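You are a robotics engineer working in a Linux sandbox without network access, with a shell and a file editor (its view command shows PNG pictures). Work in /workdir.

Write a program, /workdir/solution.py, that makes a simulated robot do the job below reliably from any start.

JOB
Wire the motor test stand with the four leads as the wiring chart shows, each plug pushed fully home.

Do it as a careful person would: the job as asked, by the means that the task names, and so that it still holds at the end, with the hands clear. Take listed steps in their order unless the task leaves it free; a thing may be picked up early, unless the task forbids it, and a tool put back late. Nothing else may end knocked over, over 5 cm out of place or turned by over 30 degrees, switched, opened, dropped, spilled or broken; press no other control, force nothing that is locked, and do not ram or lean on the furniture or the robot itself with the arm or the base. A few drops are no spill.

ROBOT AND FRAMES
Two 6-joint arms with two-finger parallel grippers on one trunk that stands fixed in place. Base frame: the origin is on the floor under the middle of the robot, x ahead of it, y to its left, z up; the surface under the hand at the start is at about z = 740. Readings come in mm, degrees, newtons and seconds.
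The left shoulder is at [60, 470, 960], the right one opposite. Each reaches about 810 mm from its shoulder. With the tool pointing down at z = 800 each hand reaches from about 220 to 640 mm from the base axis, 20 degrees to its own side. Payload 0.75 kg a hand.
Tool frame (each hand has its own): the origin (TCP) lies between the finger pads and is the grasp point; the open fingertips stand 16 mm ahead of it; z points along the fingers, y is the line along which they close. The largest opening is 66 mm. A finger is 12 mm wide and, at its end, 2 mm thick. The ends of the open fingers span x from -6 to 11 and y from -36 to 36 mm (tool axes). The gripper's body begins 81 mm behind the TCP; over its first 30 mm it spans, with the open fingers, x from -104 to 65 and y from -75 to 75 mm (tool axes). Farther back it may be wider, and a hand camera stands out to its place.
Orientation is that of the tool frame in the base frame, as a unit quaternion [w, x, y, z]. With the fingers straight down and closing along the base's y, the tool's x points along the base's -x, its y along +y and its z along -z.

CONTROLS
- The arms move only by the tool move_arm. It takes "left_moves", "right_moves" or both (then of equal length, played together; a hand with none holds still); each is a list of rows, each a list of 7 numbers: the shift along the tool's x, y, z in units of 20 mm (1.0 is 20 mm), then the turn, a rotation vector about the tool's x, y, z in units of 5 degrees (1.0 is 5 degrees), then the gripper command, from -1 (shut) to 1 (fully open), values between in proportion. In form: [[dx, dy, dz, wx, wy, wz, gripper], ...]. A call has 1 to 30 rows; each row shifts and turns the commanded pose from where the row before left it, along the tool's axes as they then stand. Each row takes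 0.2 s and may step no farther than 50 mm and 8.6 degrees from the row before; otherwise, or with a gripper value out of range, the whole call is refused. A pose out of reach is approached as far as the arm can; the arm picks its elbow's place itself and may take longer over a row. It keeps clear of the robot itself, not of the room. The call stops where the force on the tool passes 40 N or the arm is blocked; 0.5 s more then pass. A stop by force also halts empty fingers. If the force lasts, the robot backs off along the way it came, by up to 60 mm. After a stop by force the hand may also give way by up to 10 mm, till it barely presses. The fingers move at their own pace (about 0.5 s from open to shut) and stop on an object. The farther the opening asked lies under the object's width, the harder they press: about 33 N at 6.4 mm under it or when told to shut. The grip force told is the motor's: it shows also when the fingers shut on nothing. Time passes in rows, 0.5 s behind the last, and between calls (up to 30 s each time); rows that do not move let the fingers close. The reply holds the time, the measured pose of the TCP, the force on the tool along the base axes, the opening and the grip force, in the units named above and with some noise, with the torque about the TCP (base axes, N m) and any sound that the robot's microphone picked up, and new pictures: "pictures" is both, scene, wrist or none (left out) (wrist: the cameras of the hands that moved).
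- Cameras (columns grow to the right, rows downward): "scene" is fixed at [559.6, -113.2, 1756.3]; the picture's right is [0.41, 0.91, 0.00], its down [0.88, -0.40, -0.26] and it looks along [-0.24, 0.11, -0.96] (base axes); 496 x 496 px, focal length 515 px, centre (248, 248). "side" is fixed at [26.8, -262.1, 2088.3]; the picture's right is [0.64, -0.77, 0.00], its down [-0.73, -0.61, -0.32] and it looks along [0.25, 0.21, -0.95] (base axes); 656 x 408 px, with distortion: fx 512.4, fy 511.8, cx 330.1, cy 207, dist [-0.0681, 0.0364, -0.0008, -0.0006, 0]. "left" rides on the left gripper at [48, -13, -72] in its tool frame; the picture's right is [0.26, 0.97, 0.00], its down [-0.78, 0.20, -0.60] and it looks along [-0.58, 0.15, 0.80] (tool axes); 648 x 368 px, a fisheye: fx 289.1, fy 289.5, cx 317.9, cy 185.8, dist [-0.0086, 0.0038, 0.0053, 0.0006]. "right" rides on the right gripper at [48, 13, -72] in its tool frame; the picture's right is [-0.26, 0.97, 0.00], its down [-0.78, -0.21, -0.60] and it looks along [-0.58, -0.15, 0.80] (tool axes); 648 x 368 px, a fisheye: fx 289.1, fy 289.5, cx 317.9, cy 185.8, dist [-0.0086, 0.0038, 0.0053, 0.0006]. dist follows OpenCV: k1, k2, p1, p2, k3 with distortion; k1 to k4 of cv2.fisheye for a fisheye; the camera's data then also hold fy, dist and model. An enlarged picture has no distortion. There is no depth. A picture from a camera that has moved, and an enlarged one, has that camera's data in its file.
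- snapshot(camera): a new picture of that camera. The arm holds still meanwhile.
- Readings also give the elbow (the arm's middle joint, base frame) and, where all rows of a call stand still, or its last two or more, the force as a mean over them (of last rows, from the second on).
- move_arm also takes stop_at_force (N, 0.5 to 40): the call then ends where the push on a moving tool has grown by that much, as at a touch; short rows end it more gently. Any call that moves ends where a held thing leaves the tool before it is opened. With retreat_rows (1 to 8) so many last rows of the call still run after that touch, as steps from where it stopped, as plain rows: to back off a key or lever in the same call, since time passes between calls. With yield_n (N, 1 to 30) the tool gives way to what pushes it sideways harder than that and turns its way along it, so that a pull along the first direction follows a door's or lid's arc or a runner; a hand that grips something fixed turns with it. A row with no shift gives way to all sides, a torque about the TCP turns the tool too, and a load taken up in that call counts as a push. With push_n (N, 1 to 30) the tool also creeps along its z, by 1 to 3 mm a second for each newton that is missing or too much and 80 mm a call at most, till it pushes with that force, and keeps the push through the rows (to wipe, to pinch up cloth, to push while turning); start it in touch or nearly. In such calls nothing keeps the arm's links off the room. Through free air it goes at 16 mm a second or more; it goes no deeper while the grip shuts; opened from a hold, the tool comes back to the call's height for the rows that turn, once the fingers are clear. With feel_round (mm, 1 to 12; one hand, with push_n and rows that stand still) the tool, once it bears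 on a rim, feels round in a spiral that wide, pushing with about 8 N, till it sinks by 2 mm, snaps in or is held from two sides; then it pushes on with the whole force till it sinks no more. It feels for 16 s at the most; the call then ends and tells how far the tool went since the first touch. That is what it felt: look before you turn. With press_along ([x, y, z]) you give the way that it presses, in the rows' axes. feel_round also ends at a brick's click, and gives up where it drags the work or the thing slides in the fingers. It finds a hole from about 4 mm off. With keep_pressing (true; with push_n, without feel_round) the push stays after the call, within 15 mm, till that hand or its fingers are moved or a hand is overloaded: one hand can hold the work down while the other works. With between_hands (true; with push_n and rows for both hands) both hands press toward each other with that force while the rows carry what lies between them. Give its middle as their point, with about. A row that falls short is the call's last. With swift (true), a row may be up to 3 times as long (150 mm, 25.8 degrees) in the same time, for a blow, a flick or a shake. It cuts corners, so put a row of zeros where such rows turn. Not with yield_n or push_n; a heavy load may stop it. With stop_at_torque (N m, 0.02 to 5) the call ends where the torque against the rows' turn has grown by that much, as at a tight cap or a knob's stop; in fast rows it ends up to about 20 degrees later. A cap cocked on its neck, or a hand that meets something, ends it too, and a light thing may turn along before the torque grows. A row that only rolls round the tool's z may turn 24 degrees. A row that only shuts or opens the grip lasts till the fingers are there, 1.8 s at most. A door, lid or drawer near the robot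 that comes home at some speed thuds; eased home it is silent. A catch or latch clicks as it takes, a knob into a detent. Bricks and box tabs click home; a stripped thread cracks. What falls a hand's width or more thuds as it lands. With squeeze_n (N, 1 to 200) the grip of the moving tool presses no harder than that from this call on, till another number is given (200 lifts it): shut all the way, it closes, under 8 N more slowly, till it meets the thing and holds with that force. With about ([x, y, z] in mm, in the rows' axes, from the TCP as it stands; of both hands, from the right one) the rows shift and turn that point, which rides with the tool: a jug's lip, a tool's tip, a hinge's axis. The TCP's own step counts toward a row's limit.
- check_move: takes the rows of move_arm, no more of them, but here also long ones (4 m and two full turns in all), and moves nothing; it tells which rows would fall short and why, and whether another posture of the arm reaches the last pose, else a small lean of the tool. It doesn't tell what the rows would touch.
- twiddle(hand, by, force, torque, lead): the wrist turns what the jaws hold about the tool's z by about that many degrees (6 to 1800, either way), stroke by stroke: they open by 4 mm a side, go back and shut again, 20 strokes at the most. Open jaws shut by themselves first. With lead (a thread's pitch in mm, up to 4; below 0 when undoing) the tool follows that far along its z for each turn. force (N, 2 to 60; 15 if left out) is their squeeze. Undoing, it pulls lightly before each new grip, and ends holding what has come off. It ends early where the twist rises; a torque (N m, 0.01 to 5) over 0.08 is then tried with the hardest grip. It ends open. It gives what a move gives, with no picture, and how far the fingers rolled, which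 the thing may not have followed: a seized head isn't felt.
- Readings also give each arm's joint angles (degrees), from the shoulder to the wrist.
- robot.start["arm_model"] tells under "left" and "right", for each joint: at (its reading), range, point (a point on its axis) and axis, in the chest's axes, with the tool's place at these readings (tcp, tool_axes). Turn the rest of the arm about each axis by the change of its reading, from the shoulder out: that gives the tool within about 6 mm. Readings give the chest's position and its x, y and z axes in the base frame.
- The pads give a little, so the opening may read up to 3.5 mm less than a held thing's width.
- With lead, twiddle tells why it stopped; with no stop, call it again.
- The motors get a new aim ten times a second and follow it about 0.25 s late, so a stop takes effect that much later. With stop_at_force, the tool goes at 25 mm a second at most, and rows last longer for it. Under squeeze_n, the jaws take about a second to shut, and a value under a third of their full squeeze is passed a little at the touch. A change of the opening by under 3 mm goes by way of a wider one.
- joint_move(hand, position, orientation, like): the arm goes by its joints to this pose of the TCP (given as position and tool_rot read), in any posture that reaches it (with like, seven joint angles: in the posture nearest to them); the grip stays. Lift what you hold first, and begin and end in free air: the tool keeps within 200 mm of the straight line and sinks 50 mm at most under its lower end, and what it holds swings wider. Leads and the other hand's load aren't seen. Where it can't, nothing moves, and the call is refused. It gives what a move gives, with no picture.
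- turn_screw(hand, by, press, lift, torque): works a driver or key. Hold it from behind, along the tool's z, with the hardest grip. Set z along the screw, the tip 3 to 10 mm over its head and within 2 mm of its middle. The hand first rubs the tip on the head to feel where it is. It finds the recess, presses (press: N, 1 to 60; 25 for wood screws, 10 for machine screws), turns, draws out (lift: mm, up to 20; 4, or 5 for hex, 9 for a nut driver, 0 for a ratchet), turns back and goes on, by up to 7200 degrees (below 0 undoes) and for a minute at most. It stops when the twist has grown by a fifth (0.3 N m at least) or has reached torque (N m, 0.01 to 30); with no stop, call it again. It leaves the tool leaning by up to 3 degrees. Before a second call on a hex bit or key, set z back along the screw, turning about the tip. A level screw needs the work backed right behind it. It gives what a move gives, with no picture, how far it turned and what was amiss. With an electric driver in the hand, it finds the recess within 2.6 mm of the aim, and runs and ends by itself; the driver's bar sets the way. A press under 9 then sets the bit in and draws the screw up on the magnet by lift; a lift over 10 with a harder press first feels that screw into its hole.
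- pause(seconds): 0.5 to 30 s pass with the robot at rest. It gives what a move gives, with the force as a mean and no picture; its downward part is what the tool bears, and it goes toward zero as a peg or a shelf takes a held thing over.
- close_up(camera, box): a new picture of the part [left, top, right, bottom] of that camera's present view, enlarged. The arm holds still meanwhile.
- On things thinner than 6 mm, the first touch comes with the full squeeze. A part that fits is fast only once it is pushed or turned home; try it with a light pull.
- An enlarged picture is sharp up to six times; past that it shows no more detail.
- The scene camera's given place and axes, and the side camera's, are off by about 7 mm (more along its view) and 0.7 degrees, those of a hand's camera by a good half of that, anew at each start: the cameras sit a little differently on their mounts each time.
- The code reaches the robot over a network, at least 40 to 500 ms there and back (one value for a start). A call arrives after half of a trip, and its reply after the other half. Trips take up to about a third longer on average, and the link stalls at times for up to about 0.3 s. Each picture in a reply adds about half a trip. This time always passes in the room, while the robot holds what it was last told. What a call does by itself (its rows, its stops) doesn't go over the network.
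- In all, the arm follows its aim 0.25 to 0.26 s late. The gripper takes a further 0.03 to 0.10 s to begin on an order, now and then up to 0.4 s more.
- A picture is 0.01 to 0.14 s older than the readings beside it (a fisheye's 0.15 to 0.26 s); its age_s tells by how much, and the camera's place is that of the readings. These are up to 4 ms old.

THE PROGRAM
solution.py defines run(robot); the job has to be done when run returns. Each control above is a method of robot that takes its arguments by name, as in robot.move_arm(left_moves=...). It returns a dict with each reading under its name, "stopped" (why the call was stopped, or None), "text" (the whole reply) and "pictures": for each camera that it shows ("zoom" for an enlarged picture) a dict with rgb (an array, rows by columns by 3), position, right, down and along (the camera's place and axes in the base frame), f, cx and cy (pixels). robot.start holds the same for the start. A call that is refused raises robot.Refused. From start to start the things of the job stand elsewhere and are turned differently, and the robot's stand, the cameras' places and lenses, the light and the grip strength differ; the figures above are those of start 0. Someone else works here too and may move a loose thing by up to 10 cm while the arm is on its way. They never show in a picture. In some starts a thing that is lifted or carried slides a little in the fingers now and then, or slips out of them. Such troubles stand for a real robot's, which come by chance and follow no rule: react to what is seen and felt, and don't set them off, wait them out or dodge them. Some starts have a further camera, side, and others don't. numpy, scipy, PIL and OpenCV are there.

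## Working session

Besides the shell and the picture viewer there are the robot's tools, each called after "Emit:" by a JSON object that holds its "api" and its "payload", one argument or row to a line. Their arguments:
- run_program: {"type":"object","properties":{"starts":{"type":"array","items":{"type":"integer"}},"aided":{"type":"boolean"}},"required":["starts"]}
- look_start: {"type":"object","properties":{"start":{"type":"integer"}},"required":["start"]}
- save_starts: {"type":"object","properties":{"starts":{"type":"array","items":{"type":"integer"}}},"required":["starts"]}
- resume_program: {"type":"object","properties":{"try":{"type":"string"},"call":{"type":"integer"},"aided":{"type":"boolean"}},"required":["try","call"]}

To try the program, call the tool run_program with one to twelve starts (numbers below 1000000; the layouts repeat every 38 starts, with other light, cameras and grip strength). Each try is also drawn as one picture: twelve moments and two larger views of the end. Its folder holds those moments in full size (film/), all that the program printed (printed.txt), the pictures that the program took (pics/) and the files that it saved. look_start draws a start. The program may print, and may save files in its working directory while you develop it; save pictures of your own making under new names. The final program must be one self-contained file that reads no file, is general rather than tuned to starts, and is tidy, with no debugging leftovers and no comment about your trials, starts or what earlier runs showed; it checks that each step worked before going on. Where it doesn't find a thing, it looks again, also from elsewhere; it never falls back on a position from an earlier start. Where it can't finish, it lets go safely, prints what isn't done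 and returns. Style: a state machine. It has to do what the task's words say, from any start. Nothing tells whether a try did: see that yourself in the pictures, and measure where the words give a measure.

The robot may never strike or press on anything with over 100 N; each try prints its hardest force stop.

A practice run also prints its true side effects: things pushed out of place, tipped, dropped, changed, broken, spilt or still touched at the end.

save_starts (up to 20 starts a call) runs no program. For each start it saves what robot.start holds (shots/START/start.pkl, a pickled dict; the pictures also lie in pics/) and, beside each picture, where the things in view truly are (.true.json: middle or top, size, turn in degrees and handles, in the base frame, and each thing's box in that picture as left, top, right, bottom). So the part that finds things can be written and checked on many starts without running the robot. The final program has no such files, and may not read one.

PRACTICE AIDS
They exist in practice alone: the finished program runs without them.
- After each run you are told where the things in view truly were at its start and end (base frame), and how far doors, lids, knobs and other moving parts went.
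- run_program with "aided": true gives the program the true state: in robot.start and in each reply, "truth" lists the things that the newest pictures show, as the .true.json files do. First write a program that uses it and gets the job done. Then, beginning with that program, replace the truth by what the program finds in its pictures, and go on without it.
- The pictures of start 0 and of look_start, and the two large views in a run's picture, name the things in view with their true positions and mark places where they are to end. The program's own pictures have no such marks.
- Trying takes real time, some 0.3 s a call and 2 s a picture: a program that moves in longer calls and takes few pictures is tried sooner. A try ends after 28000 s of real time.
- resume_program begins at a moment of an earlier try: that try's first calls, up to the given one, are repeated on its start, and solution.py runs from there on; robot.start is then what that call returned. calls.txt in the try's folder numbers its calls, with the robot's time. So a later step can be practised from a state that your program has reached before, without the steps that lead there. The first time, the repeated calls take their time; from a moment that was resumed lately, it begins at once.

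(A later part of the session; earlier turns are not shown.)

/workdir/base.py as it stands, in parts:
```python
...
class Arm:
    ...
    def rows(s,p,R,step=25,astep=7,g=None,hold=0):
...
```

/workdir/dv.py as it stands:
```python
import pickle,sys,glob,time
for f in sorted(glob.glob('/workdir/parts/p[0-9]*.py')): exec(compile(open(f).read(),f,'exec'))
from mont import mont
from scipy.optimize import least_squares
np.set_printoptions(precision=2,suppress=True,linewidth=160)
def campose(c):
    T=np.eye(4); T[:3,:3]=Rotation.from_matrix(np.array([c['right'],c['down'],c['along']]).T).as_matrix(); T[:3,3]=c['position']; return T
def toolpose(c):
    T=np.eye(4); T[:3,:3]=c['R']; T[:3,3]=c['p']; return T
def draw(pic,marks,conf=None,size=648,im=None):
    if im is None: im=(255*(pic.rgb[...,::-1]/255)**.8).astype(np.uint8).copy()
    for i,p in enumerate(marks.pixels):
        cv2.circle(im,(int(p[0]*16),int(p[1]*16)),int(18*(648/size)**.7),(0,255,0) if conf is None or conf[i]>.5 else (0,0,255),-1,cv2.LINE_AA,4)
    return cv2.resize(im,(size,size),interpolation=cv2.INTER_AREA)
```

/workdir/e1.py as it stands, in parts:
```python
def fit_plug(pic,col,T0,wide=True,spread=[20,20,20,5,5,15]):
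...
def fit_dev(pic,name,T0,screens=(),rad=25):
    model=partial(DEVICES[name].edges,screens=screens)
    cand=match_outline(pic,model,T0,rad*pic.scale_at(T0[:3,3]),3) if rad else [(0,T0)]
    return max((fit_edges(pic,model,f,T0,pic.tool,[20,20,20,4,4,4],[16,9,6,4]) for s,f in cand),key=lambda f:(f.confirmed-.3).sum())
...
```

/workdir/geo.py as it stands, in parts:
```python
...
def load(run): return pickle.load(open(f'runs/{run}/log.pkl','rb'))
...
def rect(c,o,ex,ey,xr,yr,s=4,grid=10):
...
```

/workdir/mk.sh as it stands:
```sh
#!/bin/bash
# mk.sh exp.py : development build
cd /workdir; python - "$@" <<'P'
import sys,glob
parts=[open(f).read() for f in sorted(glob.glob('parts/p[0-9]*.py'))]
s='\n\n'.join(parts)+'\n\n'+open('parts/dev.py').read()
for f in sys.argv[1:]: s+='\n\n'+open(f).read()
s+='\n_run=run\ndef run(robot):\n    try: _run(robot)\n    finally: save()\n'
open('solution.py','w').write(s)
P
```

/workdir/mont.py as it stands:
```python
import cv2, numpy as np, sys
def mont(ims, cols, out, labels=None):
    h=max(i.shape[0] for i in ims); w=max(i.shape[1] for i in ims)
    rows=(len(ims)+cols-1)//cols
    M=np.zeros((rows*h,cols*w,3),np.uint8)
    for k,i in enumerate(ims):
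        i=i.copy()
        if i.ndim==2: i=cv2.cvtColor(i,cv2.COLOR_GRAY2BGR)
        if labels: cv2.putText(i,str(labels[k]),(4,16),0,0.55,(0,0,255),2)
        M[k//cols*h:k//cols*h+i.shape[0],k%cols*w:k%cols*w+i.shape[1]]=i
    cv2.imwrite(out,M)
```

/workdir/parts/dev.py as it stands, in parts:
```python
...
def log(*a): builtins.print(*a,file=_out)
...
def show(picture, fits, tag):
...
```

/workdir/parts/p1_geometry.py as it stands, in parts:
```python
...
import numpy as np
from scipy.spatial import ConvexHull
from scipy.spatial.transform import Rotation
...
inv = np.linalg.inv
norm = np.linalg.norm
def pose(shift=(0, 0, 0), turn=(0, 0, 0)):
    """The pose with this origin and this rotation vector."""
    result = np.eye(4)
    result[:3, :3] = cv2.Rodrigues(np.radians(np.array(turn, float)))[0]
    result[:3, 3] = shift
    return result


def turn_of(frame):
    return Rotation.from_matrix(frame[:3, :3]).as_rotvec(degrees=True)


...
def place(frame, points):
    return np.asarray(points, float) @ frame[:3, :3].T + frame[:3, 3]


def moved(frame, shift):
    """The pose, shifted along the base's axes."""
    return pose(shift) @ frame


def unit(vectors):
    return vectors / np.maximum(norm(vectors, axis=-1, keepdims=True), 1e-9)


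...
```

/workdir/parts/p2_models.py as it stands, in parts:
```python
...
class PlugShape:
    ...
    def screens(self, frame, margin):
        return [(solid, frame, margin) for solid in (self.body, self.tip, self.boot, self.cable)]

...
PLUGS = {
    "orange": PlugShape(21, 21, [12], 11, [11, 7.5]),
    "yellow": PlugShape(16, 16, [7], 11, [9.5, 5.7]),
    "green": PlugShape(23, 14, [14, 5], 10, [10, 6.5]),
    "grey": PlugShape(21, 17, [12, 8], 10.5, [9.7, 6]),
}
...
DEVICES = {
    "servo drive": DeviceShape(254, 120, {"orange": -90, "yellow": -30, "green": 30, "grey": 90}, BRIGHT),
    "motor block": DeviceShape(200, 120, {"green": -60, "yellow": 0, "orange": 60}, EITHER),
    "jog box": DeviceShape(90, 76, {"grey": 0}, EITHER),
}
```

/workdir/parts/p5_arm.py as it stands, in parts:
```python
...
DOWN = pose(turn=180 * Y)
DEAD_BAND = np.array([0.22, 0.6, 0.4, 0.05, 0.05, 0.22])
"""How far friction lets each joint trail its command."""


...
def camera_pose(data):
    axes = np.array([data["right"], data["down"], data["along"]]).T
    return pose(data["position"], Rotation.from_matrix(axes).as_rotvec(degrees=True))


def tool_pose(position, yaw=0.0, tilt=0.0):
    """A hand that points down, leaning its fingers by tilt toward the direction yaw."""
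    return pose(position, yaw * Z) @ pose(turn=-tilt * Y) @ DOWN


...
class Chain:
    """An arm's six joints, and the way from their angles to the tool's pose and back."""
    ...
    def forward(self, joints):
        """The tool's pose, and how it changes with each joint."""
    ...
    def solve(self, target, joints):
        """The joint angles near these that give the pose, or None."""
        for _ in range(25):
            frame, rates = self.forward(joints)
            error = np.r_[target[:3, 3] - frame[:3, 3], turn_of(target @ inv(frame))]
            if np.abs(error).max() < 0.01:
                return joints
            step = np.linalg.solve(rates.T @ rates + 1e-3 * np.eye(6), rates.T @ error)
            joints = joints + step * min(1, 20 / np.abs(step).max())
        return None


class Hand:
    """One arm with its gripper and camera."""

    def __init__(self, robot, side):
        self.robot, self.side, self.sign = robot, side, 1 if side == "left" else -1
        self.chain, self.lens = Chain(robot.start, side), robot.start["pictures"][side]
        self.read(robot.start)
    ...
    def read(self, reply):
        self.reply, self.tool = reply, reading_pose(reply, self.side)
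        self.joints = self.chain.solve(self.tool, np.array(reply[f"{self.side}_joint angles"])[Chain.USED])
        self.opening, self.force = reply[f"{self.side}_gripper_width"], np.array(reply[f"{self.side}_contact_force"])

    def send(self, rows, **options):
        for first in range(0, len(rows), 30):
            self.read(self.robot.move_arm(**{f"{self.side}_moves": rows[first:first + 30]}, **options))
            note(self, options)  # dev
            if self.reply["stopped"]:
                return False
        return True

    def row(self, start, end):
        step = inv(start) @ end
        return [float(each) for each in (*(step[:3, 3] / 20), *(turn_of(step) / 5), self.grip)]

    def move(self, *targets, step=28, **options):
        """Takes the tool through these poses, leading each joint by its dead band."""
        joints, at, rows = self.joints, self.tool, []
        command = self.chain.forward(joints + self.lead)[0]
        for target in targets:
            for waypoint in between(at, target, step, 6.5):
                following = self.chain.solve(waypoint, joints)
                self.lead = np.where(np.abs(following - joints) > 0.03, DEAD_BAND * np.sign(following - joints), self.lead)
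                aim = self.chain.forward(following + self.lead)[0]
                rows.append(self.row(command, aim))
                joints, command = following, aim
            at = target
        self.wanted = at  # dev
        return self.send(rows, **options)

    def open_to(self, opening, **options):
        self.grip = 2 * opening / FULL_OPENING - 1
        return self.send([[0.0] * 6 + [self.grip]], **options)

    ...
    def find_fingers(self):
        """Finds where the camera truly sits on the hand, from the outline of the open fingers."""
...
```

```bash
cd /workdir; cat > /tmp/m.py <<'E'
from dv import *
L,M=pickle.load(open('runs/010_start0/log.pkl','rb'))
st=pickle.load(open('shots/0/start.pkl','rb')); C=Chain(st,'left')
a,b=M[-3],M[-2]; T,J=C.forward(a['q'])
print(J); print('dq',b['q']-a['q'])
for x in(a,b): print(x['F'],x['M'],-(J[:3].T@x['F']*.0573+J[3:].T@x['M']))
# dead bands
for run in ('011_start0','011_start9','011_start17'):
    D=pickle.load(open(f'runs/{run}/d.pkl','rb'))
    for r,(side,a,b) in enumerate([('left',1,37),('left',38,74),('right',1,37),('right',38,74)]):
        d=[x for x in D if x['side']==side][a:b]
        lag=np.array([x['qc']-x['q'] for x in d]); dq=np.diff([x['q'] for x in d],axis=0,prepend=[d[0]['q']])
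        up=np.array([np.median(lag[dq[:,j]>.13,j]) for j in range(6)]); dn=np.array([np.median(lag[dq[:,j]<-.13,j]) for j in range(6)])
        print(run,side,d[0]['q'][1:3],'half',(up-dn)/2,'mid',(up+dn)/2,d[0]['J'][2,1:3]*57.3)
E
PYTHONPATH=. python /tmp/m.py
```

```text
Traceback (most recent call last):
  File "/tmp/m.py", line 1, in <module>
    from dv import *
  File "/workdir/dv.py", line 2, in <module>
    for f in sorted(glob.glob('/workdir/parts/p[0-9]*.py')): exec(compile(open(f).read(),f,'exec'))
                                                             ~~~~^^^^^^^^^^^^^^^^^^^^^^^^^^^^^^^^^^
  File "/workdir/parts/p1_geometry.py", line 11, in <module>
    import cv2
ModuleNotFoundError: No module named 'cv2'
```

```bash
cd /workdir; echo $PYTHONPATH; cp /tmp/m.py t.py; python t.py 2>&1 | grep -v -i warn
```

```text
[[-2.7  -2.7  -6.6  -1.04 -2.58 -0.  ]
 [-6.87  1.28  3.14 -1.28  2.25  0.  ]
 [-0.   -7.37 -4.23 -0.34 -0.64  0.  ]
 [ 0.    0.43  0.43 -0.59  0.62 -0.27]
 [ 0.    0.9   0.9   0.28  0.76 -0.03]
 [-1.    0.    0.    0.75  0.2   0.96]]
dq [-0.19 -0.19 -1.81 -1.43 -1.57  0.99]
[-29.    9.3  -1.5] [-0.14  0.19  0.17] [ -0.66  -5.92 -13.12  -1.33  -5.64  -0.2 ]
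[-8.   0.8 -6.5] [-0.12  0.06  0.09] [-0.83 -4.04 -4.75 -0.7  -1.51 -0.12]
011_start0 left [ 10.03 122.79] half [ 0.23  0.61  0.38 -0.3  -0.03 -0.29] mid [-0.02 -0.15  0.   -1.1   0.25  0.81] [-407.12 -296.17]
011_start0 left [40.25 69.94] half [0.31 0.85 0.28 0.03 0.04 0.01] mid [ 0.04 -0.46  0.01 -0.21 -0.01  0.28] [-571.51 -332.14]
011_start0 right [  9.86 122.62] half [ 0.21  0.56  0.32  0.07 -0.14 -0.19] mid [-0.06 -0.09 -0.08 -0.33 -0.03  0.35] [-407.56 -297.51]
011_start0 right [41.13 69.99] half [ 0.31  0.63  0.22  0.02 -0.1   0.06] mid [ 0.03 -0.36  0.09  0.1  -0.35  0.09] [-568.86 -326.66]
011_start9 left [  9.97 122.78] half [ 0.2   0.54  0.33 -0.13  0.05 -0.06] mid [ 0.04 -0.12  0.07 -1.06 -0.09  0.67] [-406.44 -295.82]
011_start9 left [40.64 69.35] half [ 0.31  0.78  0.24  0.03 -0.18  0.11] mid [ 0.03 -0.67  0.46 -0.03 -0.38  0.11] [-571.9  -331.25]
011_start9 right [ 10.31 122.41] half [ 0.26  0.51  0.53 -0.25 -0.05 -0.21] mid [ 0.17 -0.39  0.15 -0.53 -0.09  0.86] [-407.64 -295.41]
011_start9 right [41.58 70.46] half [ 0.27  0.78  0.34  0.05 -0.08  0.17] mid [ 0.11 -0.87  0.26  0.12 -0.28  0.3 ] [-565.74 -322.11]
011_start17 left [ 10.18 122.57] half [ 0.15  0.65  0.45 -0.17  0.05 -0.16] mid [-0.05 -0.2   0.06 -1.01 -0.16  0.79] [-407.2  -295.55]
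011_start17 left [41.08 69.53] half [ 0.25  0.91  0.26 -0.03  0.11 -0.1 ] mid [ 0.02 -0.76  0.18 -0.09 -0.45  0.28] [-570.2  -328.18]
011_start17 right [ 10.3  122.22] half [ 0.28  0.54  0.36 -0.23 -0.14 -0.32] mid [-0.03 -0.19  0.05 -0.49 -0.06  0.05] [-409.12 -296.81]
011_start17 right [41.71 69.79] half [ 0.33  0.84  0.29 -0.06 -0.09  0.12] mid [ 0.17 -0.94  0.87 -0.11 -0.6   0.05] [-567.63 -323.54]
```

```bash
cd /workdir; python - <<'E'
s=open('parts/p5_arm.py').read()
s=s.replace('''DEAD_BAND = np.array([0.22, 0.6, 0.4, 0.05, 0.05, 0.22])
"""How far friction lets each joint trail its command."""
''','')
s=s.replace('''        return None


class Hand''','''        return None

    def dead_band(self, joints):
        """How far friction lets each joint trail its command; it grows as the arm reaches out."""
        lever = np.degrees(abs(self.forward(joints)[1][2, 1]))
        return np.array([0.0005 * lever, 0.00135 * lever, 0.33, 0.03, 0.03, 0.1])


class Hand''')
s=s.replace("DEAD_BAND * np.sign(following - joints)","self.chain.dead_band(following) * np.sign(following - joints)")
s=s.replace('''    def open_to(''','''    def creep(self, target, point):
        """A small step that brings this point of the tool (tool axes) to its place in the target pose.

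        No heavy joint turns back, as that would cost its whole dead band; the tool leans a little instead.
        What the step does not achieve stays in the command, and so presses on whatever is in the way.
        """
        before, rates = self.joints, self.chain.forward(self.joints)[1]
        lever = self.tool[:3, :3] @ point
        rates[:3] += np.radians(np.cross(rates[3:].T, lever)).T
        error = np.r_[place(target, point) - place(self.tool, point), turn_of(target @ inv(self.tool))]
        weights = np.array([1, 1, 1, 0.25, 0.25, 0.25])
        heavy = np.arange(6) < 3
        bounds = np.where(heavy & (self.lead > 0), 0, -2.0), np.where(heavy & (self.lead < 0), 0, 2.0)
        step = lsq_linear(np.r_[rates * weights[:, None], 0.4 * np.eye(6)], np.r_[error * weights, np.zeros(6)], bounds, "bvls").x
        aim = before + self.lead + step
        self.wanted = target  # dev
        done = self.send([self.row(self.chain.forward(before + self.lead)[0], self.chain.forward(aim)[0])])
        self.lead = aim - self.joints
        return done

    def open_to(''')
open('parts/p5_arm.py','w').write(s)
s=open('parts/p1_geometry.py').read()
s=s.replace("from scipy.spatial import ConvexHull","from scipy.optimize import lsq_linear\nfrom scipy.spatial import ConvexHull")
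open('parts/p1_geometry.py','w').write(s)
s=open('e1.py').read()
s=s[:s.index('def run')]+'''
def pick(A,col,P,tilt):
    S=PLUGS[col]
    grasp=lambda P,up=0:P@pose([-17,0,2-S.height/2+up])@tool_pose([0,0,0],0,tilt)@pose(-Z*(16+5*np.tan(np.radians(tilt))))
    A.open_to(45)
    A.move(moved(grasp(P),100*Z),moved(grasp(P),35*Z))
    for up in(20,0):
        pic=A.look(place(P,-17*X),45); f=fit_plug(pic,col,P); show(pic,f,'plug'); P=f.frame
        A.move(grasp(P,up))
    pic=A.look(place(P,-17*X),45); f=fit_plug(pic,col,P,False); show(pic,f,'plug'); P=f.frame
    A.open_to(0); H=inv(A.tool)@P; H=pose(-H[1,3]*Y)@H
    A.move(moved(A.tool,60*Z))
    pic=A.look(place(A.tool@H,-17*X),35); f=fit_plug(pic,col,pic.tool@H,False); show(pic,f,'plug'); H=inv(pic.tool)@f.frame; log('held',H[:3,3],turn_of(inv(H)@inv(grasp(np.eye(4)))))
    return H
def trials(A,col,dev,D,H,offsets):
    S=PLUGS[col]; K=pose(DEVICES[dev].sockets[col]*Y); L=S.tip_length
    def look(rad=0):
        nonlocal H,D
        pic=A.look(place(A.tool@H,0*X),50); f=fit_plug(pic,col,pic.tool@H,False); H=inv(pic.tool)@f.frame
        g=fit_dev(pic,dev,D,S.screens(f.frame,1.5),rad); D=g.frame; show(pic,[f,g],'both'); rel=inv(D@K)@f.frame; log('REL',place(rel,L*X),turn_of(rel),'held',H[:3,3],turn_of(H))
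        return place(rel,L*X)
    A.move(moved(D@K@pose(-55*X)@inv(H),30*Z)); look(25)
    A.move(D@K@pose([-45,0,5])@inv(H)); look(25)
    for dy,dz in offsets:
        log('TRIAL',dy,dz)
        A.move(D@K@pose([-L-25,dy,dz])@inv(H)); A.move(D@K@pose([-L-8,dy,dz])@inv(H)); r=look(); out=[]
        for k in range(16):
            tip=place(inv(D@K)@A.tool@H,L*X); x=tip[0]+(2 if tip[0]<-4.5 else 1.2 if tip[0]<-2 else .7)
            A.creep(D@K@pose([x-L,dy,dz])@inv(H),place(H,L*X))
            if tip[0]>-4.5: r=look(); out.append(r); log('lead',A.lead)
            if r[0]>3 or len([o for o in out if o[0]>-1.3])>=7: break
        log('RESULT',dy,dz,' | '.join('%.1f %.1f %.1f'%tuple(o) for o in out))
        A.move(D@K@pose([-L-15,r[1],r[2]])@inv(H),step=5)
    A.move(D@K@pose([-L-25,0,0])@inv(H)); A.move(D@K@pose([-L-8,0,0])@inv(H)); r=look()
    for k in range(45):
        tip=place(inv(D@K)@A.tool@H,L*X); x=tip[0]+(2 if tip[0]<-4.5 else 1.2 if tip[0]<-2 or tip[0]>2 else .7)
        A.creep(D@K@pose([x-L,0,0])@inv(H),place(H,L*X))
        if tip[0]>-4.5: r=look(); log('lead',A.lead)
        if norm(A.force)>30 or 'click' in A.reply['text']: break
    A.move(A.tool); A.open_to(40); A.move(A.tool@pose(-60*Z))
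    pic=A.look(place(D@K,-10*X),55); f=fit_plug(pic,col,D@K,False); g=fit_dev(pic,dev,D,S.screens(f.frame,1.5)); D=g.frame; show(pic,[f,g],'both'); rel=inv(D@K)@f.frame; log('REL',rel[:3,3],turn_of(rel))
def run(robot):
    A=Hand(robot,'left'); B=Hand(robot,'right')
    B.move(tool_pose([330,-330,1000])); A.move(tool_pose([330,330,960],0,-10))
    A.find_fingers()
    pic=A.look(np.array([300,330,740]),120); A.white=np.median(pic.rgb.reshape(-1,3),0)
    col='grey'; t=[t for t in robot.start['truth'] if t['name']==col+' plug'][0]
    H=pick(A,col,pose(t['centre'],(t['yaw']+90)*Z)@pose(11.5*X),20)
    trials(A,col,'jog box',pose([483,321,774]),H,[(0,0),(.8,0),(0,.8),(-1.4,0),(0,-1.4),(2,0),(0,2)])
'''
open('e1.py','w').write(s)
E
./mk.sh e1.py
```

```text
(no output)
```

Emit:
{"api": "run_program", "payload": {
  "starts": [0],
  "aided": true
}}

```text
start 0: the program ran to its end; ended at 214 s after 243 calls; force stops 0; side effects: none; picture: runs/013_start0/film.png
truly, at the start (base frame, mm): orange lead middle [419.0, -125.0, 745.0]; orange plug middle [414.0, 78.0, 750.0], turned 1.0 degrees; orange plug middle [420.0, -328.0, 750.0], turned -179.0 degrees; grey lead middle [350.0, 179.0, 744.0]; grey plug middle [418.0, 349.0, 748.0], turned -23.0 degrees; grey plug middle [272.0, 15.0, 748.0], turned 150.0 degrees; yellow lead middle [307.0, -104.0, 743.0]; yellow plug middle [401.0, 129.0, 748.0], turned -31.0 degrees; yellow plug middle [237.0, -347.0, 748.0], turned 164.0 degrees; green lead middle [311.0, -19.0, 744.0]; green plug middle [281.0, 292.0, 747.0], turned 4.0 degrees; green plug middle [323.0, -330.0, 747.0], turned 175.0 degrees; wiring chart middle [736.0, -4.0, 873.0], turned -90.0 degrees
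truly, at the end (base frame, mm): orange lead middle [419.0, -125.0, 745.0]; orange plug middle [414.0, 78.0, 750.0], turned 1.0 degrees; orange plug middle [420.0, -328.0, 750.0], turned -179.0 degrees; grey lead middle [334.0, 228.0, 757.0]; grey plug middle [468.0, 320.0, 776.0], turned -90.0 degrees; grey plug middle [274.0, 62.0, 748.0], turned 176.0 degrees; yellow lead middle [307.0, -104.0, 743.0]; yellow plug middle [401.0, 129.0, 748.0], turned -31.0 degrees; yellow plug middle [237.0, -347.0, 748.0], turned 164.0 degrees; green lead middle [311.0, -19.0, 744.0]; green plug middle [281.0, 292.0, 747.0], turned 4.0 degrees; green plug middle [323.0, -330.0, 747.0], turned 175.0 degrees; wiring chart middle [736.0, -4.0, 873.0], turned -90.0 degrees
```

```bash
cd /workdir; f=$(ls -d runs/* | tail -1)/log.txt; grep -E 'RESULT|^held' $f; tac $f | sed '/RESULT/q' | tac | grep -v both: | cut -c1-150 | head -100
```

```text
held [-19.53   0.29  17.04] [ 0.28 -0.51 -0.33]
RESULT 0 0 -0.4 -1.0 0.8 | 0.7 0.5 -0.2 | 1.4 0.8 -0.2 | 2.0 0.6 -0.2 | 2.4 0.2 -0.2 | 2.6 0.1 -0.2 | 2.8 -0.1 -0.2
RESULT 0.8 0 -1.3 0.3 0.0 | 0.2 2.3 0.1 | 0.5 2.5 0.1 | 0.5 2.5 -0.1 | 2.0 0.3 -0.2 | 2.1 0.2 -0.3 | 2.2 0.1 -0.3 | 3.4 0.3 -0.3
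RESULT 0 0.8 0.4 -1.8 1.6 | 1.1 -0.5 -0.1 | 2.0 0.4 -0.3 | 2.0 0.4 -0.3 | 3.0 0.2 -0.1 | 3.0 0.2 -0.2 | 3.1 0.2 -0.2
RESULT -1.4 0 -1.2 -1.3 0.6 | -0.8 -1.4 0.7 | -0.4 -1.1 -0.7 | 0.0 -1.2 -0.6 | 0.9 -1.5 -0.4 | 1.9 -0.4 -0.2 | 2.2 -0.1 -0.3
RESULT 0 -1.4 -3.9 1.0 -2.6 | -0.6 -0.1 -1.1 | -1.5 -0.6 -2.5 | 0.1 -0.4 -1.7 | 0.2 -0.4 -1.7 | 0.4 -0.5 -1.5 | 0.5 -0.6 -1.5 | 1.9 -0.5 -0.3 | 2.6 -0.2 -0.3
RESULT 2 0 0.2 2.8 0.3 | 0.3 2.8 0.0 | 0.3 2.8 -0.1 | 0.5 2.4 -0.1 | 0.4 1.9 -0.6 | 1.7 0.7 -0.2 | 1.9 0.4 -0.2
RESULT 0 2 -1.4 1.3 2.6 | -0.4 -1.2 2.1 | 0.6 -0.2 2.2 | 0.6 -0.1 2.1 | 0.1 0.3 1.4 | 0.7 0.6 1.6 | 0.9 0.8 1.3 | 2.0 0.4 -0.2
RESULT 0 2 -1.4 1.3 2.6 | -0.4 -1.2 2.1 | 0.6 -0.2 2.2 | 0.6 -0.1 2.1 | 0.1 0.3 1.4 | 0.7 0.6 1.6 | 0.9 0.8 1.3 | 2.0 0.4 -0.2
   159.4 l at [439.6 319.2 786.1] err [ 4.81 -1.37  0.93] F [ 8.3 -4.1 -6.3] w 19.5 g 32.9   
   160.6 l at [422.5 322.6 784.9] err [-2.29  2.13 -0.55] F [ 4.3 -2.6 -6.2] w 19.5 g 32.7   
   161.6 l at [440.  319.2 784.4] err [-1.78 -0.8  -0.92] F [-7.4  3.4  2.2] w 19.5 g 33.2   
REL [-10.1   -1.14  -0.78] [ 0.04  0.44 -0.64] held [-19.38   0.12  16.76] [   0.04 -159.72   -0.93]
   163.2 l at [441.9 318.8 784.8] err [-0.03 -0.67 -0.62] F [-4.5  1.9  1.8] w 19.5 g 33.3   
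   164.2 l at [443.3 319.1 785.5] err [-0.57 -0.33  0.09] F [-6.9  2.6  1.7] w 19.5 g 32.7   
   165.1 l at [445.9 320.  786.2] err [0.66 0.6  0.8 ] F [-8.8  2.6  1.4] w 19.5 g 33.3   
   166.1 l at [447.3 321.1 786.1] err [-0.53  1.77  0.7 ] F [-6.8  3.7  2.7] w 19.5 g 32.6   
   167.1 l at [448.8 318.8 785.8] err [ 0.32 -0.52  0.41] F [-8.1  1.9  3. ] w 19.5 g 32.4   
REL [-1.28 -1.    0.62] [-0.64 -0.39  0.16] held [-19.35   0.08  16.72] [   0.1  -159.71   -1.07]
lead [-0.11  0.76 -0.36 -0.62 -0.09  0.43]
   168.6 l at [449.7 319.1 785.6] err [ 0.11 -0.86 -0.08] F [-7.7  1.9  2.5] w 19.5 g 33.0   
REL [-0.32 -0.6   0.8 ] [-0.75 -0.65  0.23] held [-19.39   0.05  16.63] [   0.15 -159.87   -1.1 ]
lead [-0.11  0.77 -0.35 -1.02  0.1   0.63]
   170.1 l at [450.5 320.3 784.9] err [-0.01  0.15 -0.44] F [-7.6  2.8  3. ] w 19.5 g 32.9   
REL [ 0.4   0.49 -0.33] [-0.05 -0.41  0.08] held [-19.35   0.13  16.73] [  -0.01 -159.69   -0.93]
lead [-0.23  0.73 -0.39 -0.14  0.08 -0.03]
   171.9 l at [451.4 320.4 784.8] err [ 0.12  0.41 -0.84] F [-7.1  2.6  1.9] w 19.5 g 33.1   
REL [ 1.51  0.47 -0.14] [-0.   -0.64 -0.03] held [-19.44   0.13  16.69] [   0.05 -159.9    -0.9 ]
lead [-0.13  0.62 -0.24 -0.56 -0.08  0.42]
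   173.5 l at [451.6 320.4 784.8] err [-0.59  0.31 -0.96] F [-5.7  1.2  3.6] w 19.5 g 32.8   
REL [ 1.67  0.47 -0.19] [-0.02 -0.59 -0.04] held [-19.39   0.14  16.69] [   0.01 -159.82   -0.91]
lead [-0.19  0.59 -0.38 -0.02 -0.   -0.12]
   175.1 l at [451.8 320.4 784.7] err [-0.6   0.33 -0.98] F [-8.7  3.6  1.3] w 19.5 g 32.9   
REL [ 1.78  0.48 -0.22] [-0.04 -0.53  0.09] held [-19.38   0.16  16.69] [  -0.03 -159.79   -0.85]
lead [-0.12  0.58 -0.49 -0.2   0.15  0.1 ]
   176.6 l at [452.2 320.3 784.7] err [-0.89  0.26 -0.92] F [-10.5   3.7   2.5] w 19.5 g 33.1   
REL [ 2.08  0.42 -0.32] [-0.08 -0.35  0.16] held [-19.38   0.15  16.78] [  -0.03 -159.69   -0.96]
lead [-0.12  0.55 -0.51 -0.54 -0.    0.32]
   178.2 l at [453.  320.1 784.7] err [-0.46  0.1  -0.82] F [-4.9  1.   3.6] w 19.5 g 33.0   
REL [ 2.99  0.08 -0.24] [-0.16 -0.67 -0.  ] held [-19.42   0.1   16.75] [   0.08 -159.79   -1.12]
lead [-0.12  0.52 -0.59 -0.43  0.08  0.23]
   179.8 l at [453.1 320.  784.7] err [-1.2  -0.12 -0.71] F [-10.5   3.    2.6] w 19.5 g 33.1   
REL [ 2.99 -0.04 -0.25] [-0.3  -0.6  -0.02] held [-19.36   0.01  16.67] [   0.25 -159.76   -1.21]
lead [-0.2   0.57 -0.74 -0.45  0.1   0.04]
   181.3 l at [453.3 319.9 784.7] err [-1.1  -0.25 -0.69] F [-11.2   3.1   2.9] w 19.5 g 33.2   
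REL [ 3.18 -0.07 -0.3 ] [-0.39 -0.43  0.04] held [-19.28   0.02  16.7 ] [   0.18 -159.59   -1.25]
lead [-0.27  0.61 -0.88 -0.52  0.14  0.03]
   182.9 l at [453.5 319.9 784.8] err [-1.08 -0.25 -0.54] F [-13.4   3.7   1.7] w 19.5 g 32.7   
REL [ 3.29 -0.06 -0.35] [-0.33 -0.17 -0.1 ] held [-19.25   0.04  16.73] [   0.14 -159.51   -1.23]
lead [-0.25  0.67 -0.99 -1.21  0.21  0.9 ]
   184.5 l at [453.9 319.9 784.8] err [-0.85 -0.13 -0.51] F [-14.5   2.7   2.9] w 19.5 g 32.7   
REL [ 3.93 -0.23 -0.46] [-0.33 -0.05 -0.21] held [-19.25   0.06  16.81] [   0.12 -159.45   -1.22]
lead [-0.35  0.64 -0.96 -1.37 -0.02  0.94]
   186.1 l at [455.4 320.2 784.9] err [ 0.28  0.2  -0.46] F [-8.7  2.   2.1] w 19.5 g 32.9   
REL [ 5.43  0.15 -0.12] [ 0.05 -0.84 -0.14] held [-19.42   0.01  16.63] [   0.24 -159.92   -1.2 ]
lead [-0.53  0.53 -0.96 -0.14 -0.06 -0.28]
   187.6 l at [455.6 320.2 784.8] err [-1.13  0.22 -0.42] F [-13.9   4.4   3.7] w 19.5 g 33.4   
REL [ 5.59  0.16 -0.17] [ 0.12 -0.81 -0.15] held [-19.39   0.03  16.63] [   0.23 -159.86   -1.18]
lead [-0.6   0.62 -1.03 -0.21 -0.29 -0.17]
   189.1 l at [456.2 320.  784.6] err [-0.7   0.04 -0.69] F [-16.3   4.6   4.1] w 19.5 g 32.6   
REL [ 6.21  0.34 -0.26] [ 0.16 -0.75 -0.06] held [-19.43   0.07  16.73] [   0.18 -159.84   -1.09]
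lead [-0.64  0.62 -1.08 -0.18 -0.37 -0.26]
   190.7 l at [456.5 319.9 784.6] err [-1.01 -0.03 -0.68] F [-17.3   5.3   5. ] w 19.5 g 33.3   
REL [ 6.41  0.25 -0.15] [ 0.09 -0.87 -0.05] held [-19.46   0.04  16.64] [   0.25 -159.99   -1.19]
lead [-0.7   0.66 -1.19 -0.19 -0.41 -0.22]
   192.2 l at [457.  319.8 784.5] err [-0.83 -0.13 -0.7 ] F [-19.9   5.9   6.3] w 19.5 g 32.8   
REL [ 6.82  0.01 -0.3 ] [ 0.19 -0.57  0.18] held [-19.34   0.08  16.68] [   0.15 -159.78   -1.11]
lead [-0.76  0.69 -1.27 -0.21 -0.43 -0.15]
   193.7 l at [457.4 319.7 784.6] err [-0.91 -0.2  -0.9 ] F [-18.3   3.8   6. ] w 19.5 g 33.4   
REL [ 7.28 -0.09 -0.09] [ 0.27 -0.73  0.34] held [-19.43   0.05  16.55] [   0.19 -160.05   -1.14]
lead [-0.83  0.61 -1.13 -0.64 -0.86  0.16]
   195.3 l at [457.7 319.6 784.7] err [-1.01 -0.31 -0.51] F [-18.5   3.7   7.3] w 19.5 g 32.4   
REL [ 7.51 -0.09 -0.13] [ 0.21 -0.75  0.3 ] held [-19.39   0.05  16.55] [   0.19 -160.01   -1.16]
lead [-0.94  0.68 -1.29 -0.37 -0.84 -0.29]
   196.8 l at [458.7 319.4 784.4] err [-0.33 -0.5  -0.89] F [-18.8   4.2   7.2] w 19.5 g 33.0   
REL [ 8.64 -0.09 -0.21] [ 0.16 -0.71  0.41] held [-19.33   0.05  16.58] [   0.16 -159.89   -1.19]
lead [-0.96  0.65 -1.35 -0.34 -0.69 -0.47]
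   198.4 l at [460.4 319.5 784.5] err [ 0.37 -0.37 -0.94] F [-20.2   4.8   3.8] w 19.5 g 32.3   ['heard: snap']
REL [10.43 -0.32 -0.16] [ 0.07 -0.77  0.22] held [-19.35   0.04  16.56] [   0.2  -159.95   -1.17]
lead [-0.85  0.53 -1.19 -0.91 -0.66  0.18]
   200.0 l at [461.  319.6 784.5] err [-0.74 -0.23 -0.69] F [-18.7   4.    3. ] w 19.5 g 33.2   
REL [10.95 -0.22 -0.17] [ 0.08 -0.77  0.27] held [-19.34   0.04  16.57] [   0.19 -159.95   -1.16]
lead [-0.88  0.56 -1.26 -1.03 -0.67  0.24]
   201.5 l at [461.7 319.6 784.5] err [-0.63 -0.21 -0.69] F [-20.1   5.5   5. ] w 19.5 g 32.6   
REL [11.49 -0.04 -0.22] [ 0.12 -0.6   0.21] held [-19.33   0.05  16.58] [   0.17 -159.93   -1.17]
lead [-0.93  0.53 -1.18 -1.27 -0.94  0.39]
   203.1 l at [461.8 319.6 784.5] err [-1.22 -0.19 -0.72] F [-18.8   2.5   6.7] w 19.5 g 32.8   
REL [11.56 -0.11 -0.24] [ 0.19 -0.59  0.02] held [-19.34   0.05  16.58] [   0.16 -159.94   -1.19]
lead [-1.    0.56 -1.23 -1.46 -1.13  0.72]
   204.8 l at [461.9 319.6 784.4] err [-1.21 -0.17 -0.89] F [-21.6   3.9   8.2] w 19.5 g 33.2   
REL [11.55 -0.13 -0.26] [ 0.16 -0.57  0.06] held [-19.32   0.06  16.56] [   0.15 -159.95   -1.2 ]
lead [-1.01  0.61 -1.42 -1.66 -1.    1.05]
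   206.4 l at [461.9 319.7 784.4] err [-1.31 -0.07 -0.75] F [-25.9   5.9   7.7] w 19.5 g 32.9   
REL [11.57 -0.21 -0.28] [ 0.1  -0.54 -0.1 ] held [-19.33   0.06  16.55] [   0.14 -159.99   -1.19]
lead [-1.05  0.65 -1.53 -1.95 -1.09  1.5 ]
   207.9 l at [462.1 319.6 784.3] err [-1.1  -0.17 -0.83] F [-23.9   4.9  11.5] w 19.5 g 33.2   
REL [11.56 -0.12 -0.24] [ 0.43 -0.71  0.23] held [-19.32   0.05  16.52] [   0.16 -160.02   -1.17]
lead [-1.3   0.62 -1.64 -1.12 -1.27  0.35]
   209.5 l at [462.1 319.6 784.2] err [-1.32 -0.18 -0.89] F [-27.7   5.3  10.4] w 19.5 g 33.5   
REL [11.59 -0.13 -0.3 ] [ 0.28 -0.69  0.12] held [-19.33   0.06  16.54] [   0.15 -160.05   -1.26]
lead [-1.38  0.66 -1.8  -1.09 -1.29  0.28]
   211.0 l at [462.1 319.5 784.3] err [ 0.  -0.1  0.1] F [-26.9   5.2  10.3] w 19.5 g 32.9   
   212.2 l at [472.9 318.9 789.1] err [10.8 -0.7  4.9] F [-15.    2.8   4.8] w 40.5 g 0.2   
   213.6 l at [445.2 317.2 841.1] err [-5.53 -0.2  -3.73] F [ 7.8 -3.2 -4.8] w 40.5 g 0.1   
REL [ 2.14  0.25 -1.52] [ 1.74 -1.43  0.36]
```

```bash
cd /workdir; cat > e2.py <<'E'
import re
def run(robot):
    A=Hand(robot,'left'); B=Hand(robot,'right'); B.move(tool_pose([330,-330,1000])); out=[]
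    sc=robot.start['pictures']['scene']; C=camera_pose(sc)
    def shot(T,w):
        A.move(T); A.open_to(w); c=place(A.tool,-90*Z); l=place(inv(C),c); u=l[:2]/l[2]*sc['f']+[sc['cx'],sc['cy']]; r=170/l[2]*sc['f']
        z=robot.close_up(camera='scene',box=[int(x) for x in np.clip([*(u-r),*(u+r)],0,496)])['pictures']['zoom']; out.append((z,A.tool.copy(),w))
    v=unit(np.array([420,150,1000])-C[:3,3])
    def aimed(xax,zdir):
        z=unit(zdir-(zdir@v)*v); T=np.eye(4); T[:3,2]=z; T[:3,3]=[480,80,1000]
        if xax=='x': T[:3,0]=v; T[:3,1]=np.cross(z,v)
        else: T[:3,1]=-v; T[:3,0]=np.cross(-v,z)
        return T
    A.move(tool_pose([420,150,1000],-40,40))
    shot(aimed('x',np.array([1,-1,0.])),66); shot(A.tool,30)
    T=aimed('y',np.array([1,-1,0.])); shot(T,30)
    pickle.dump(out,open('hand.pkl','wb'))
    A.move(tool_pose([420,150,1000],-40,40)); A.move(tool_pose([330,250,900]))
    for w in (30,):
      A.open_to(w)
      for yaw,tilt,roll in [(90,20,0),(90,20,10),(90,20,20),(90,20,30),(90,20,40),(90,20,50),(90,0,30),(90,0,45),(-90,20,0),(-90,20,20),(-90,20,40),(0,0,0),(0,-30,0),(0,-45,0),(60,20,20),(120,20,20),(180,20,0)]:
        res=[]
        for y in [50,250,450]:
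            R=pose(turn=roll*Y)@tool_pose([0,0,0],yaw,tilt); cmd=A.chain.forward(A.joints+A.lead)[0]; rows=[]
            xs=list(range(290,150,-5))
            for T in [moved(R,[330,y,850])]+[moved(R@pose(-16*Z),[x,y,745]) for x in xs]: rows.append(A.row(cmd,T)); cmd=T
            t=robot.check_move(left_moves=rows)['text']; m=re.search(r'row (\d+): ([^;]*);',t)
            res.append((y,([330]+xs)[int(m.group(1))-1],m.group(2)[-12:]) if m else (y,t[:30]))
        log(w,yaw,tilt,roll,res)
    log(t)
E
./mk.sh e2.py; python - <<'E'
import json,glob,numpy as np
for k in range(38):
    P={}
    for f in glob.glob(f'/workdir/shots/{k}/pics/*.true.json'):
        for t in json.load(open(f))['things']:
            if 'plug' in t['name']: P[(t['name'],tuple(t['centre']))]=t
    print(k,len(P),[(t['name'][:3],int(t['centre'][0]),int(t['centre'][1]),int((t['yaw']+270)%360-180)) for t in P.values() if t['centre'][0]<255])
E
```

```text
0 8 [('yel', 237, -347, -106)]
1 8 [('yel', 201, 139, 104)]
2 8 [('gre', 249, 211, 92)]
3 8 []
4 8 [('gre', 186, -273, -99)]
5 8 [('gre', 189, -252, -99)]
6 8 []
7 8 [('gre', 248, 241, 91)]
8 8 [('gre', 248, 395, 86), ('gre', 204, -228, -94)]
9 8 []
10 8 [('gre', 226, -296, -95)]
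11 8 [('gre', 204, 348, 90), ('gre', 200, -277, -90)]
12 8 [('gre', 238, 207, 88), ('gre', 222, -418, -92)]
13 8 [('gre', 201, 328, 92), ('gre', 222, -297, -88)]
14 8 []
15 8 [('yel', 197, 125, 104), ('gre', 192, 393, 93), ('gre', 226, -231, -87)]
16 8 [('gre', 221, 337, 103)]
17 8 []
18 8 []
19 8 []
20 8 []
21 8 []
22 8 [('yel', 200, -301, -103)]
23 8 [('yel', 196, -355, -97), ('gre', 237, -215, -67)]
24 8 []
25 8 []
26 8 [('yel', 192, 203, 101)]
27 8 [('yel', 250, 197, 91), ('yel', 235, -303, -92), ('gre', 206, -221, -95)]
28 8 []
29 8 [('yel', 253, -345, -97)]
30 8 [('yel', 239, -359, -103)]
31 8 []
32 8 [('gre', 231, 278, 94)]
33 8 []
34 8 []
35 8 [('gre', 211, -227, -96)]
36 8 []
37 8 [('gre', 245, 292, 89), ('gre', 237, -333, -91)]
```

Emit:
{"api": "run_program", "payload": {
  "starts": [0]
}}

```text
start 0: the program ran to its end; ended at 38 s after 65 calls; force stops 0; side effects: none; picture: runs/014_start0/film.png
truly, at the start (base frame, mm): orange lead middle [419.0, -125.0, 745.0]; orange plug middle [414.0, 78.0, 750.0], turned 1.0 degrees; orange plug middle [420.0, -328.0, 750.0], turned -179.0 degrees; grey lead middle [350.0, 179.0, 744.0]; grey plug middle [418.0, 349.0, 748.0], turned -23.0 degrees; grey plug middle [272.0, 15.0, 748.0], turned 150.0 degrees; yellow lead middle [307.0, -104.0, 743.0]; yellow plug middle [401.0, 129.0, 748.0], turned -31.0 degrees; yellow plug middle [237.0, -347.0, 748.0], turned 164.0 degrees; green lead middle [311.0, -19.0, 744.0]; green plug middle [281.0, 292.0, 747.0], turned 4.0 degrees; green plug middle [323.0, -330.0, 747.0], turned 175.0 degrees; wiring chart middle [736.0, -4.0, 873.0], turned -90.0 degrees
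truly, at the end (base frame, mm): orange lead middle [419.0, -125.0, 745.0]; orange plug middle [414.0, 78.0, 750.0], turned 1.0 degrees; orange plug middle [420.0, -328.0, 750.0], turned -179.0 degrees; grey lead middle [350.0, 179.0, 744.0]; grey plug middle [418.0, 349.0, 748.0], turned -23.0 degrees; grey plug middle [272.0, 15.0, 748.0], turned 150.0 degrees; yellow lead middle [307.0, -104.0, 743.0]; yellow plug middle [401.0, 129.0, 748.0], turned -31.0 degrees; yellow plug middle [237.0, -347.0, 748.0], turned 164.0 degrees; green lead middle [311.0, -19.0, 744.0]; green plug middle [281.0, 292.0, 747.0], turned 4.0 degrees; green plug middle [323.0, -330.0, 747.0], turned 175.0 degrees
```

```bash
cd /workdir; d=$(ls -d runs/* | tail -1); grep -v ' l at ' $d/log.txt | cut -c1-600; cat > t.py <<E
from dv import *
from geo import rect
out=pickle.load(open('$d/hand.pkl','rb')); ims=[]
for i,(z,T,w) in enumerate(out):
    ims.append(rect(z,T[:3,3],T[:3,1] if i<2 else T[:3,0],T[:3,2],(-120,120),(-240,40),2,20))
mont(ims,3,'v/h.png')
E
python t.py
```

```text
   2.3 r at [ 330.4 -330.2  998.9] err [ 0.4 -0.2 -1.1] F [7.5 5.  1.9] w 66.0 g 0.0   
30 90 20 0 [(50, 245, "robot's body"), (250, 245, "robot's body"), (450, 245, "robot's body")]
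30 90 20 10 [(50, 200, "robot's body"), (250, 210, "robot's body"), (450, 220, "robot's body")]
30 90 20 20 [(50, 190, "robot's body"), (250, 190, "robot's body"), (450, 200, "robot's body")]
30 90 20 30 [(50, 330, 'he shoulder)'), (250, 180, "robot's body"), (450, 185, "robot's body")]
30 90 20 40 [(50, 330, 'he shoulder)'), (250, 180, "robot's body"), (450, 180, "robot's body")]
30 90 20 50 [(50, 330, 'he shoulder)'), (250, 175, "robot's body"), (450, 175, "robot's body")]
30 90 0 30 [(50, 180, "robot's body"), (250, 180, "robot's body"), (450, 180, "robot's body")]
30 90 0 45 [(50, 175, "robot's body"), (250, 175, "robot's body"), (450, 175, "robot's body")]
30 -90 20 0 [(50, 245, "robot's body"), (250, 245, "robot's body"), (450, 245, "robot's body")]
30 -90 20 20 [(50, 190, "robot's body"), (250, 190, "robot's body"), (450, 205, "robot's body")]
30 -90 20 40 [(50, 180, "robot's body"), (250, 180, "robot's body"), (450, 180, "robot's body")]
30 0 0 0 [(50, 195, "robot's body"), (250, 225, "robot's body"), (450, 225, "robot's body")]
30 0 -30 0 [(50, 170, "robot's body"), (250, 170, "robot's body"), (450, 170, "robot's body")]
30 0 -45 0 [(50, 165, "robot's body"), (250, 160, "robot's body"), (450, 160, "robot's body")]
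30 60 20 20 [(50, 205, "robot's body"), (250, 210, "robot's body"), (450, 215, "robot's body")]
30 120 20 20 [(50, 185, "robot's body"), (250, 185, "robot's body"), (450, 185, "robot's body")]
30 180 20 0 [(50, 330, 'he shoulder)'), (250, 330, 'he shoulder)'), (450, 330, 'he shoulder)')]
left hand would fall short: row 1, 2, 3, 4, 5, 6, 7, 8, 9, 10, 11, 12, 13, 14, 15, 16, 17, 18, 19, 20, 21, 22, 23, 24, 25, 26, 27, 28, 29 (row 1: joint 6 at its end (1 is at the shoulder); short by 8.0 mm and 9.0 degrees; no clear posture reaches the last pose from here)
```

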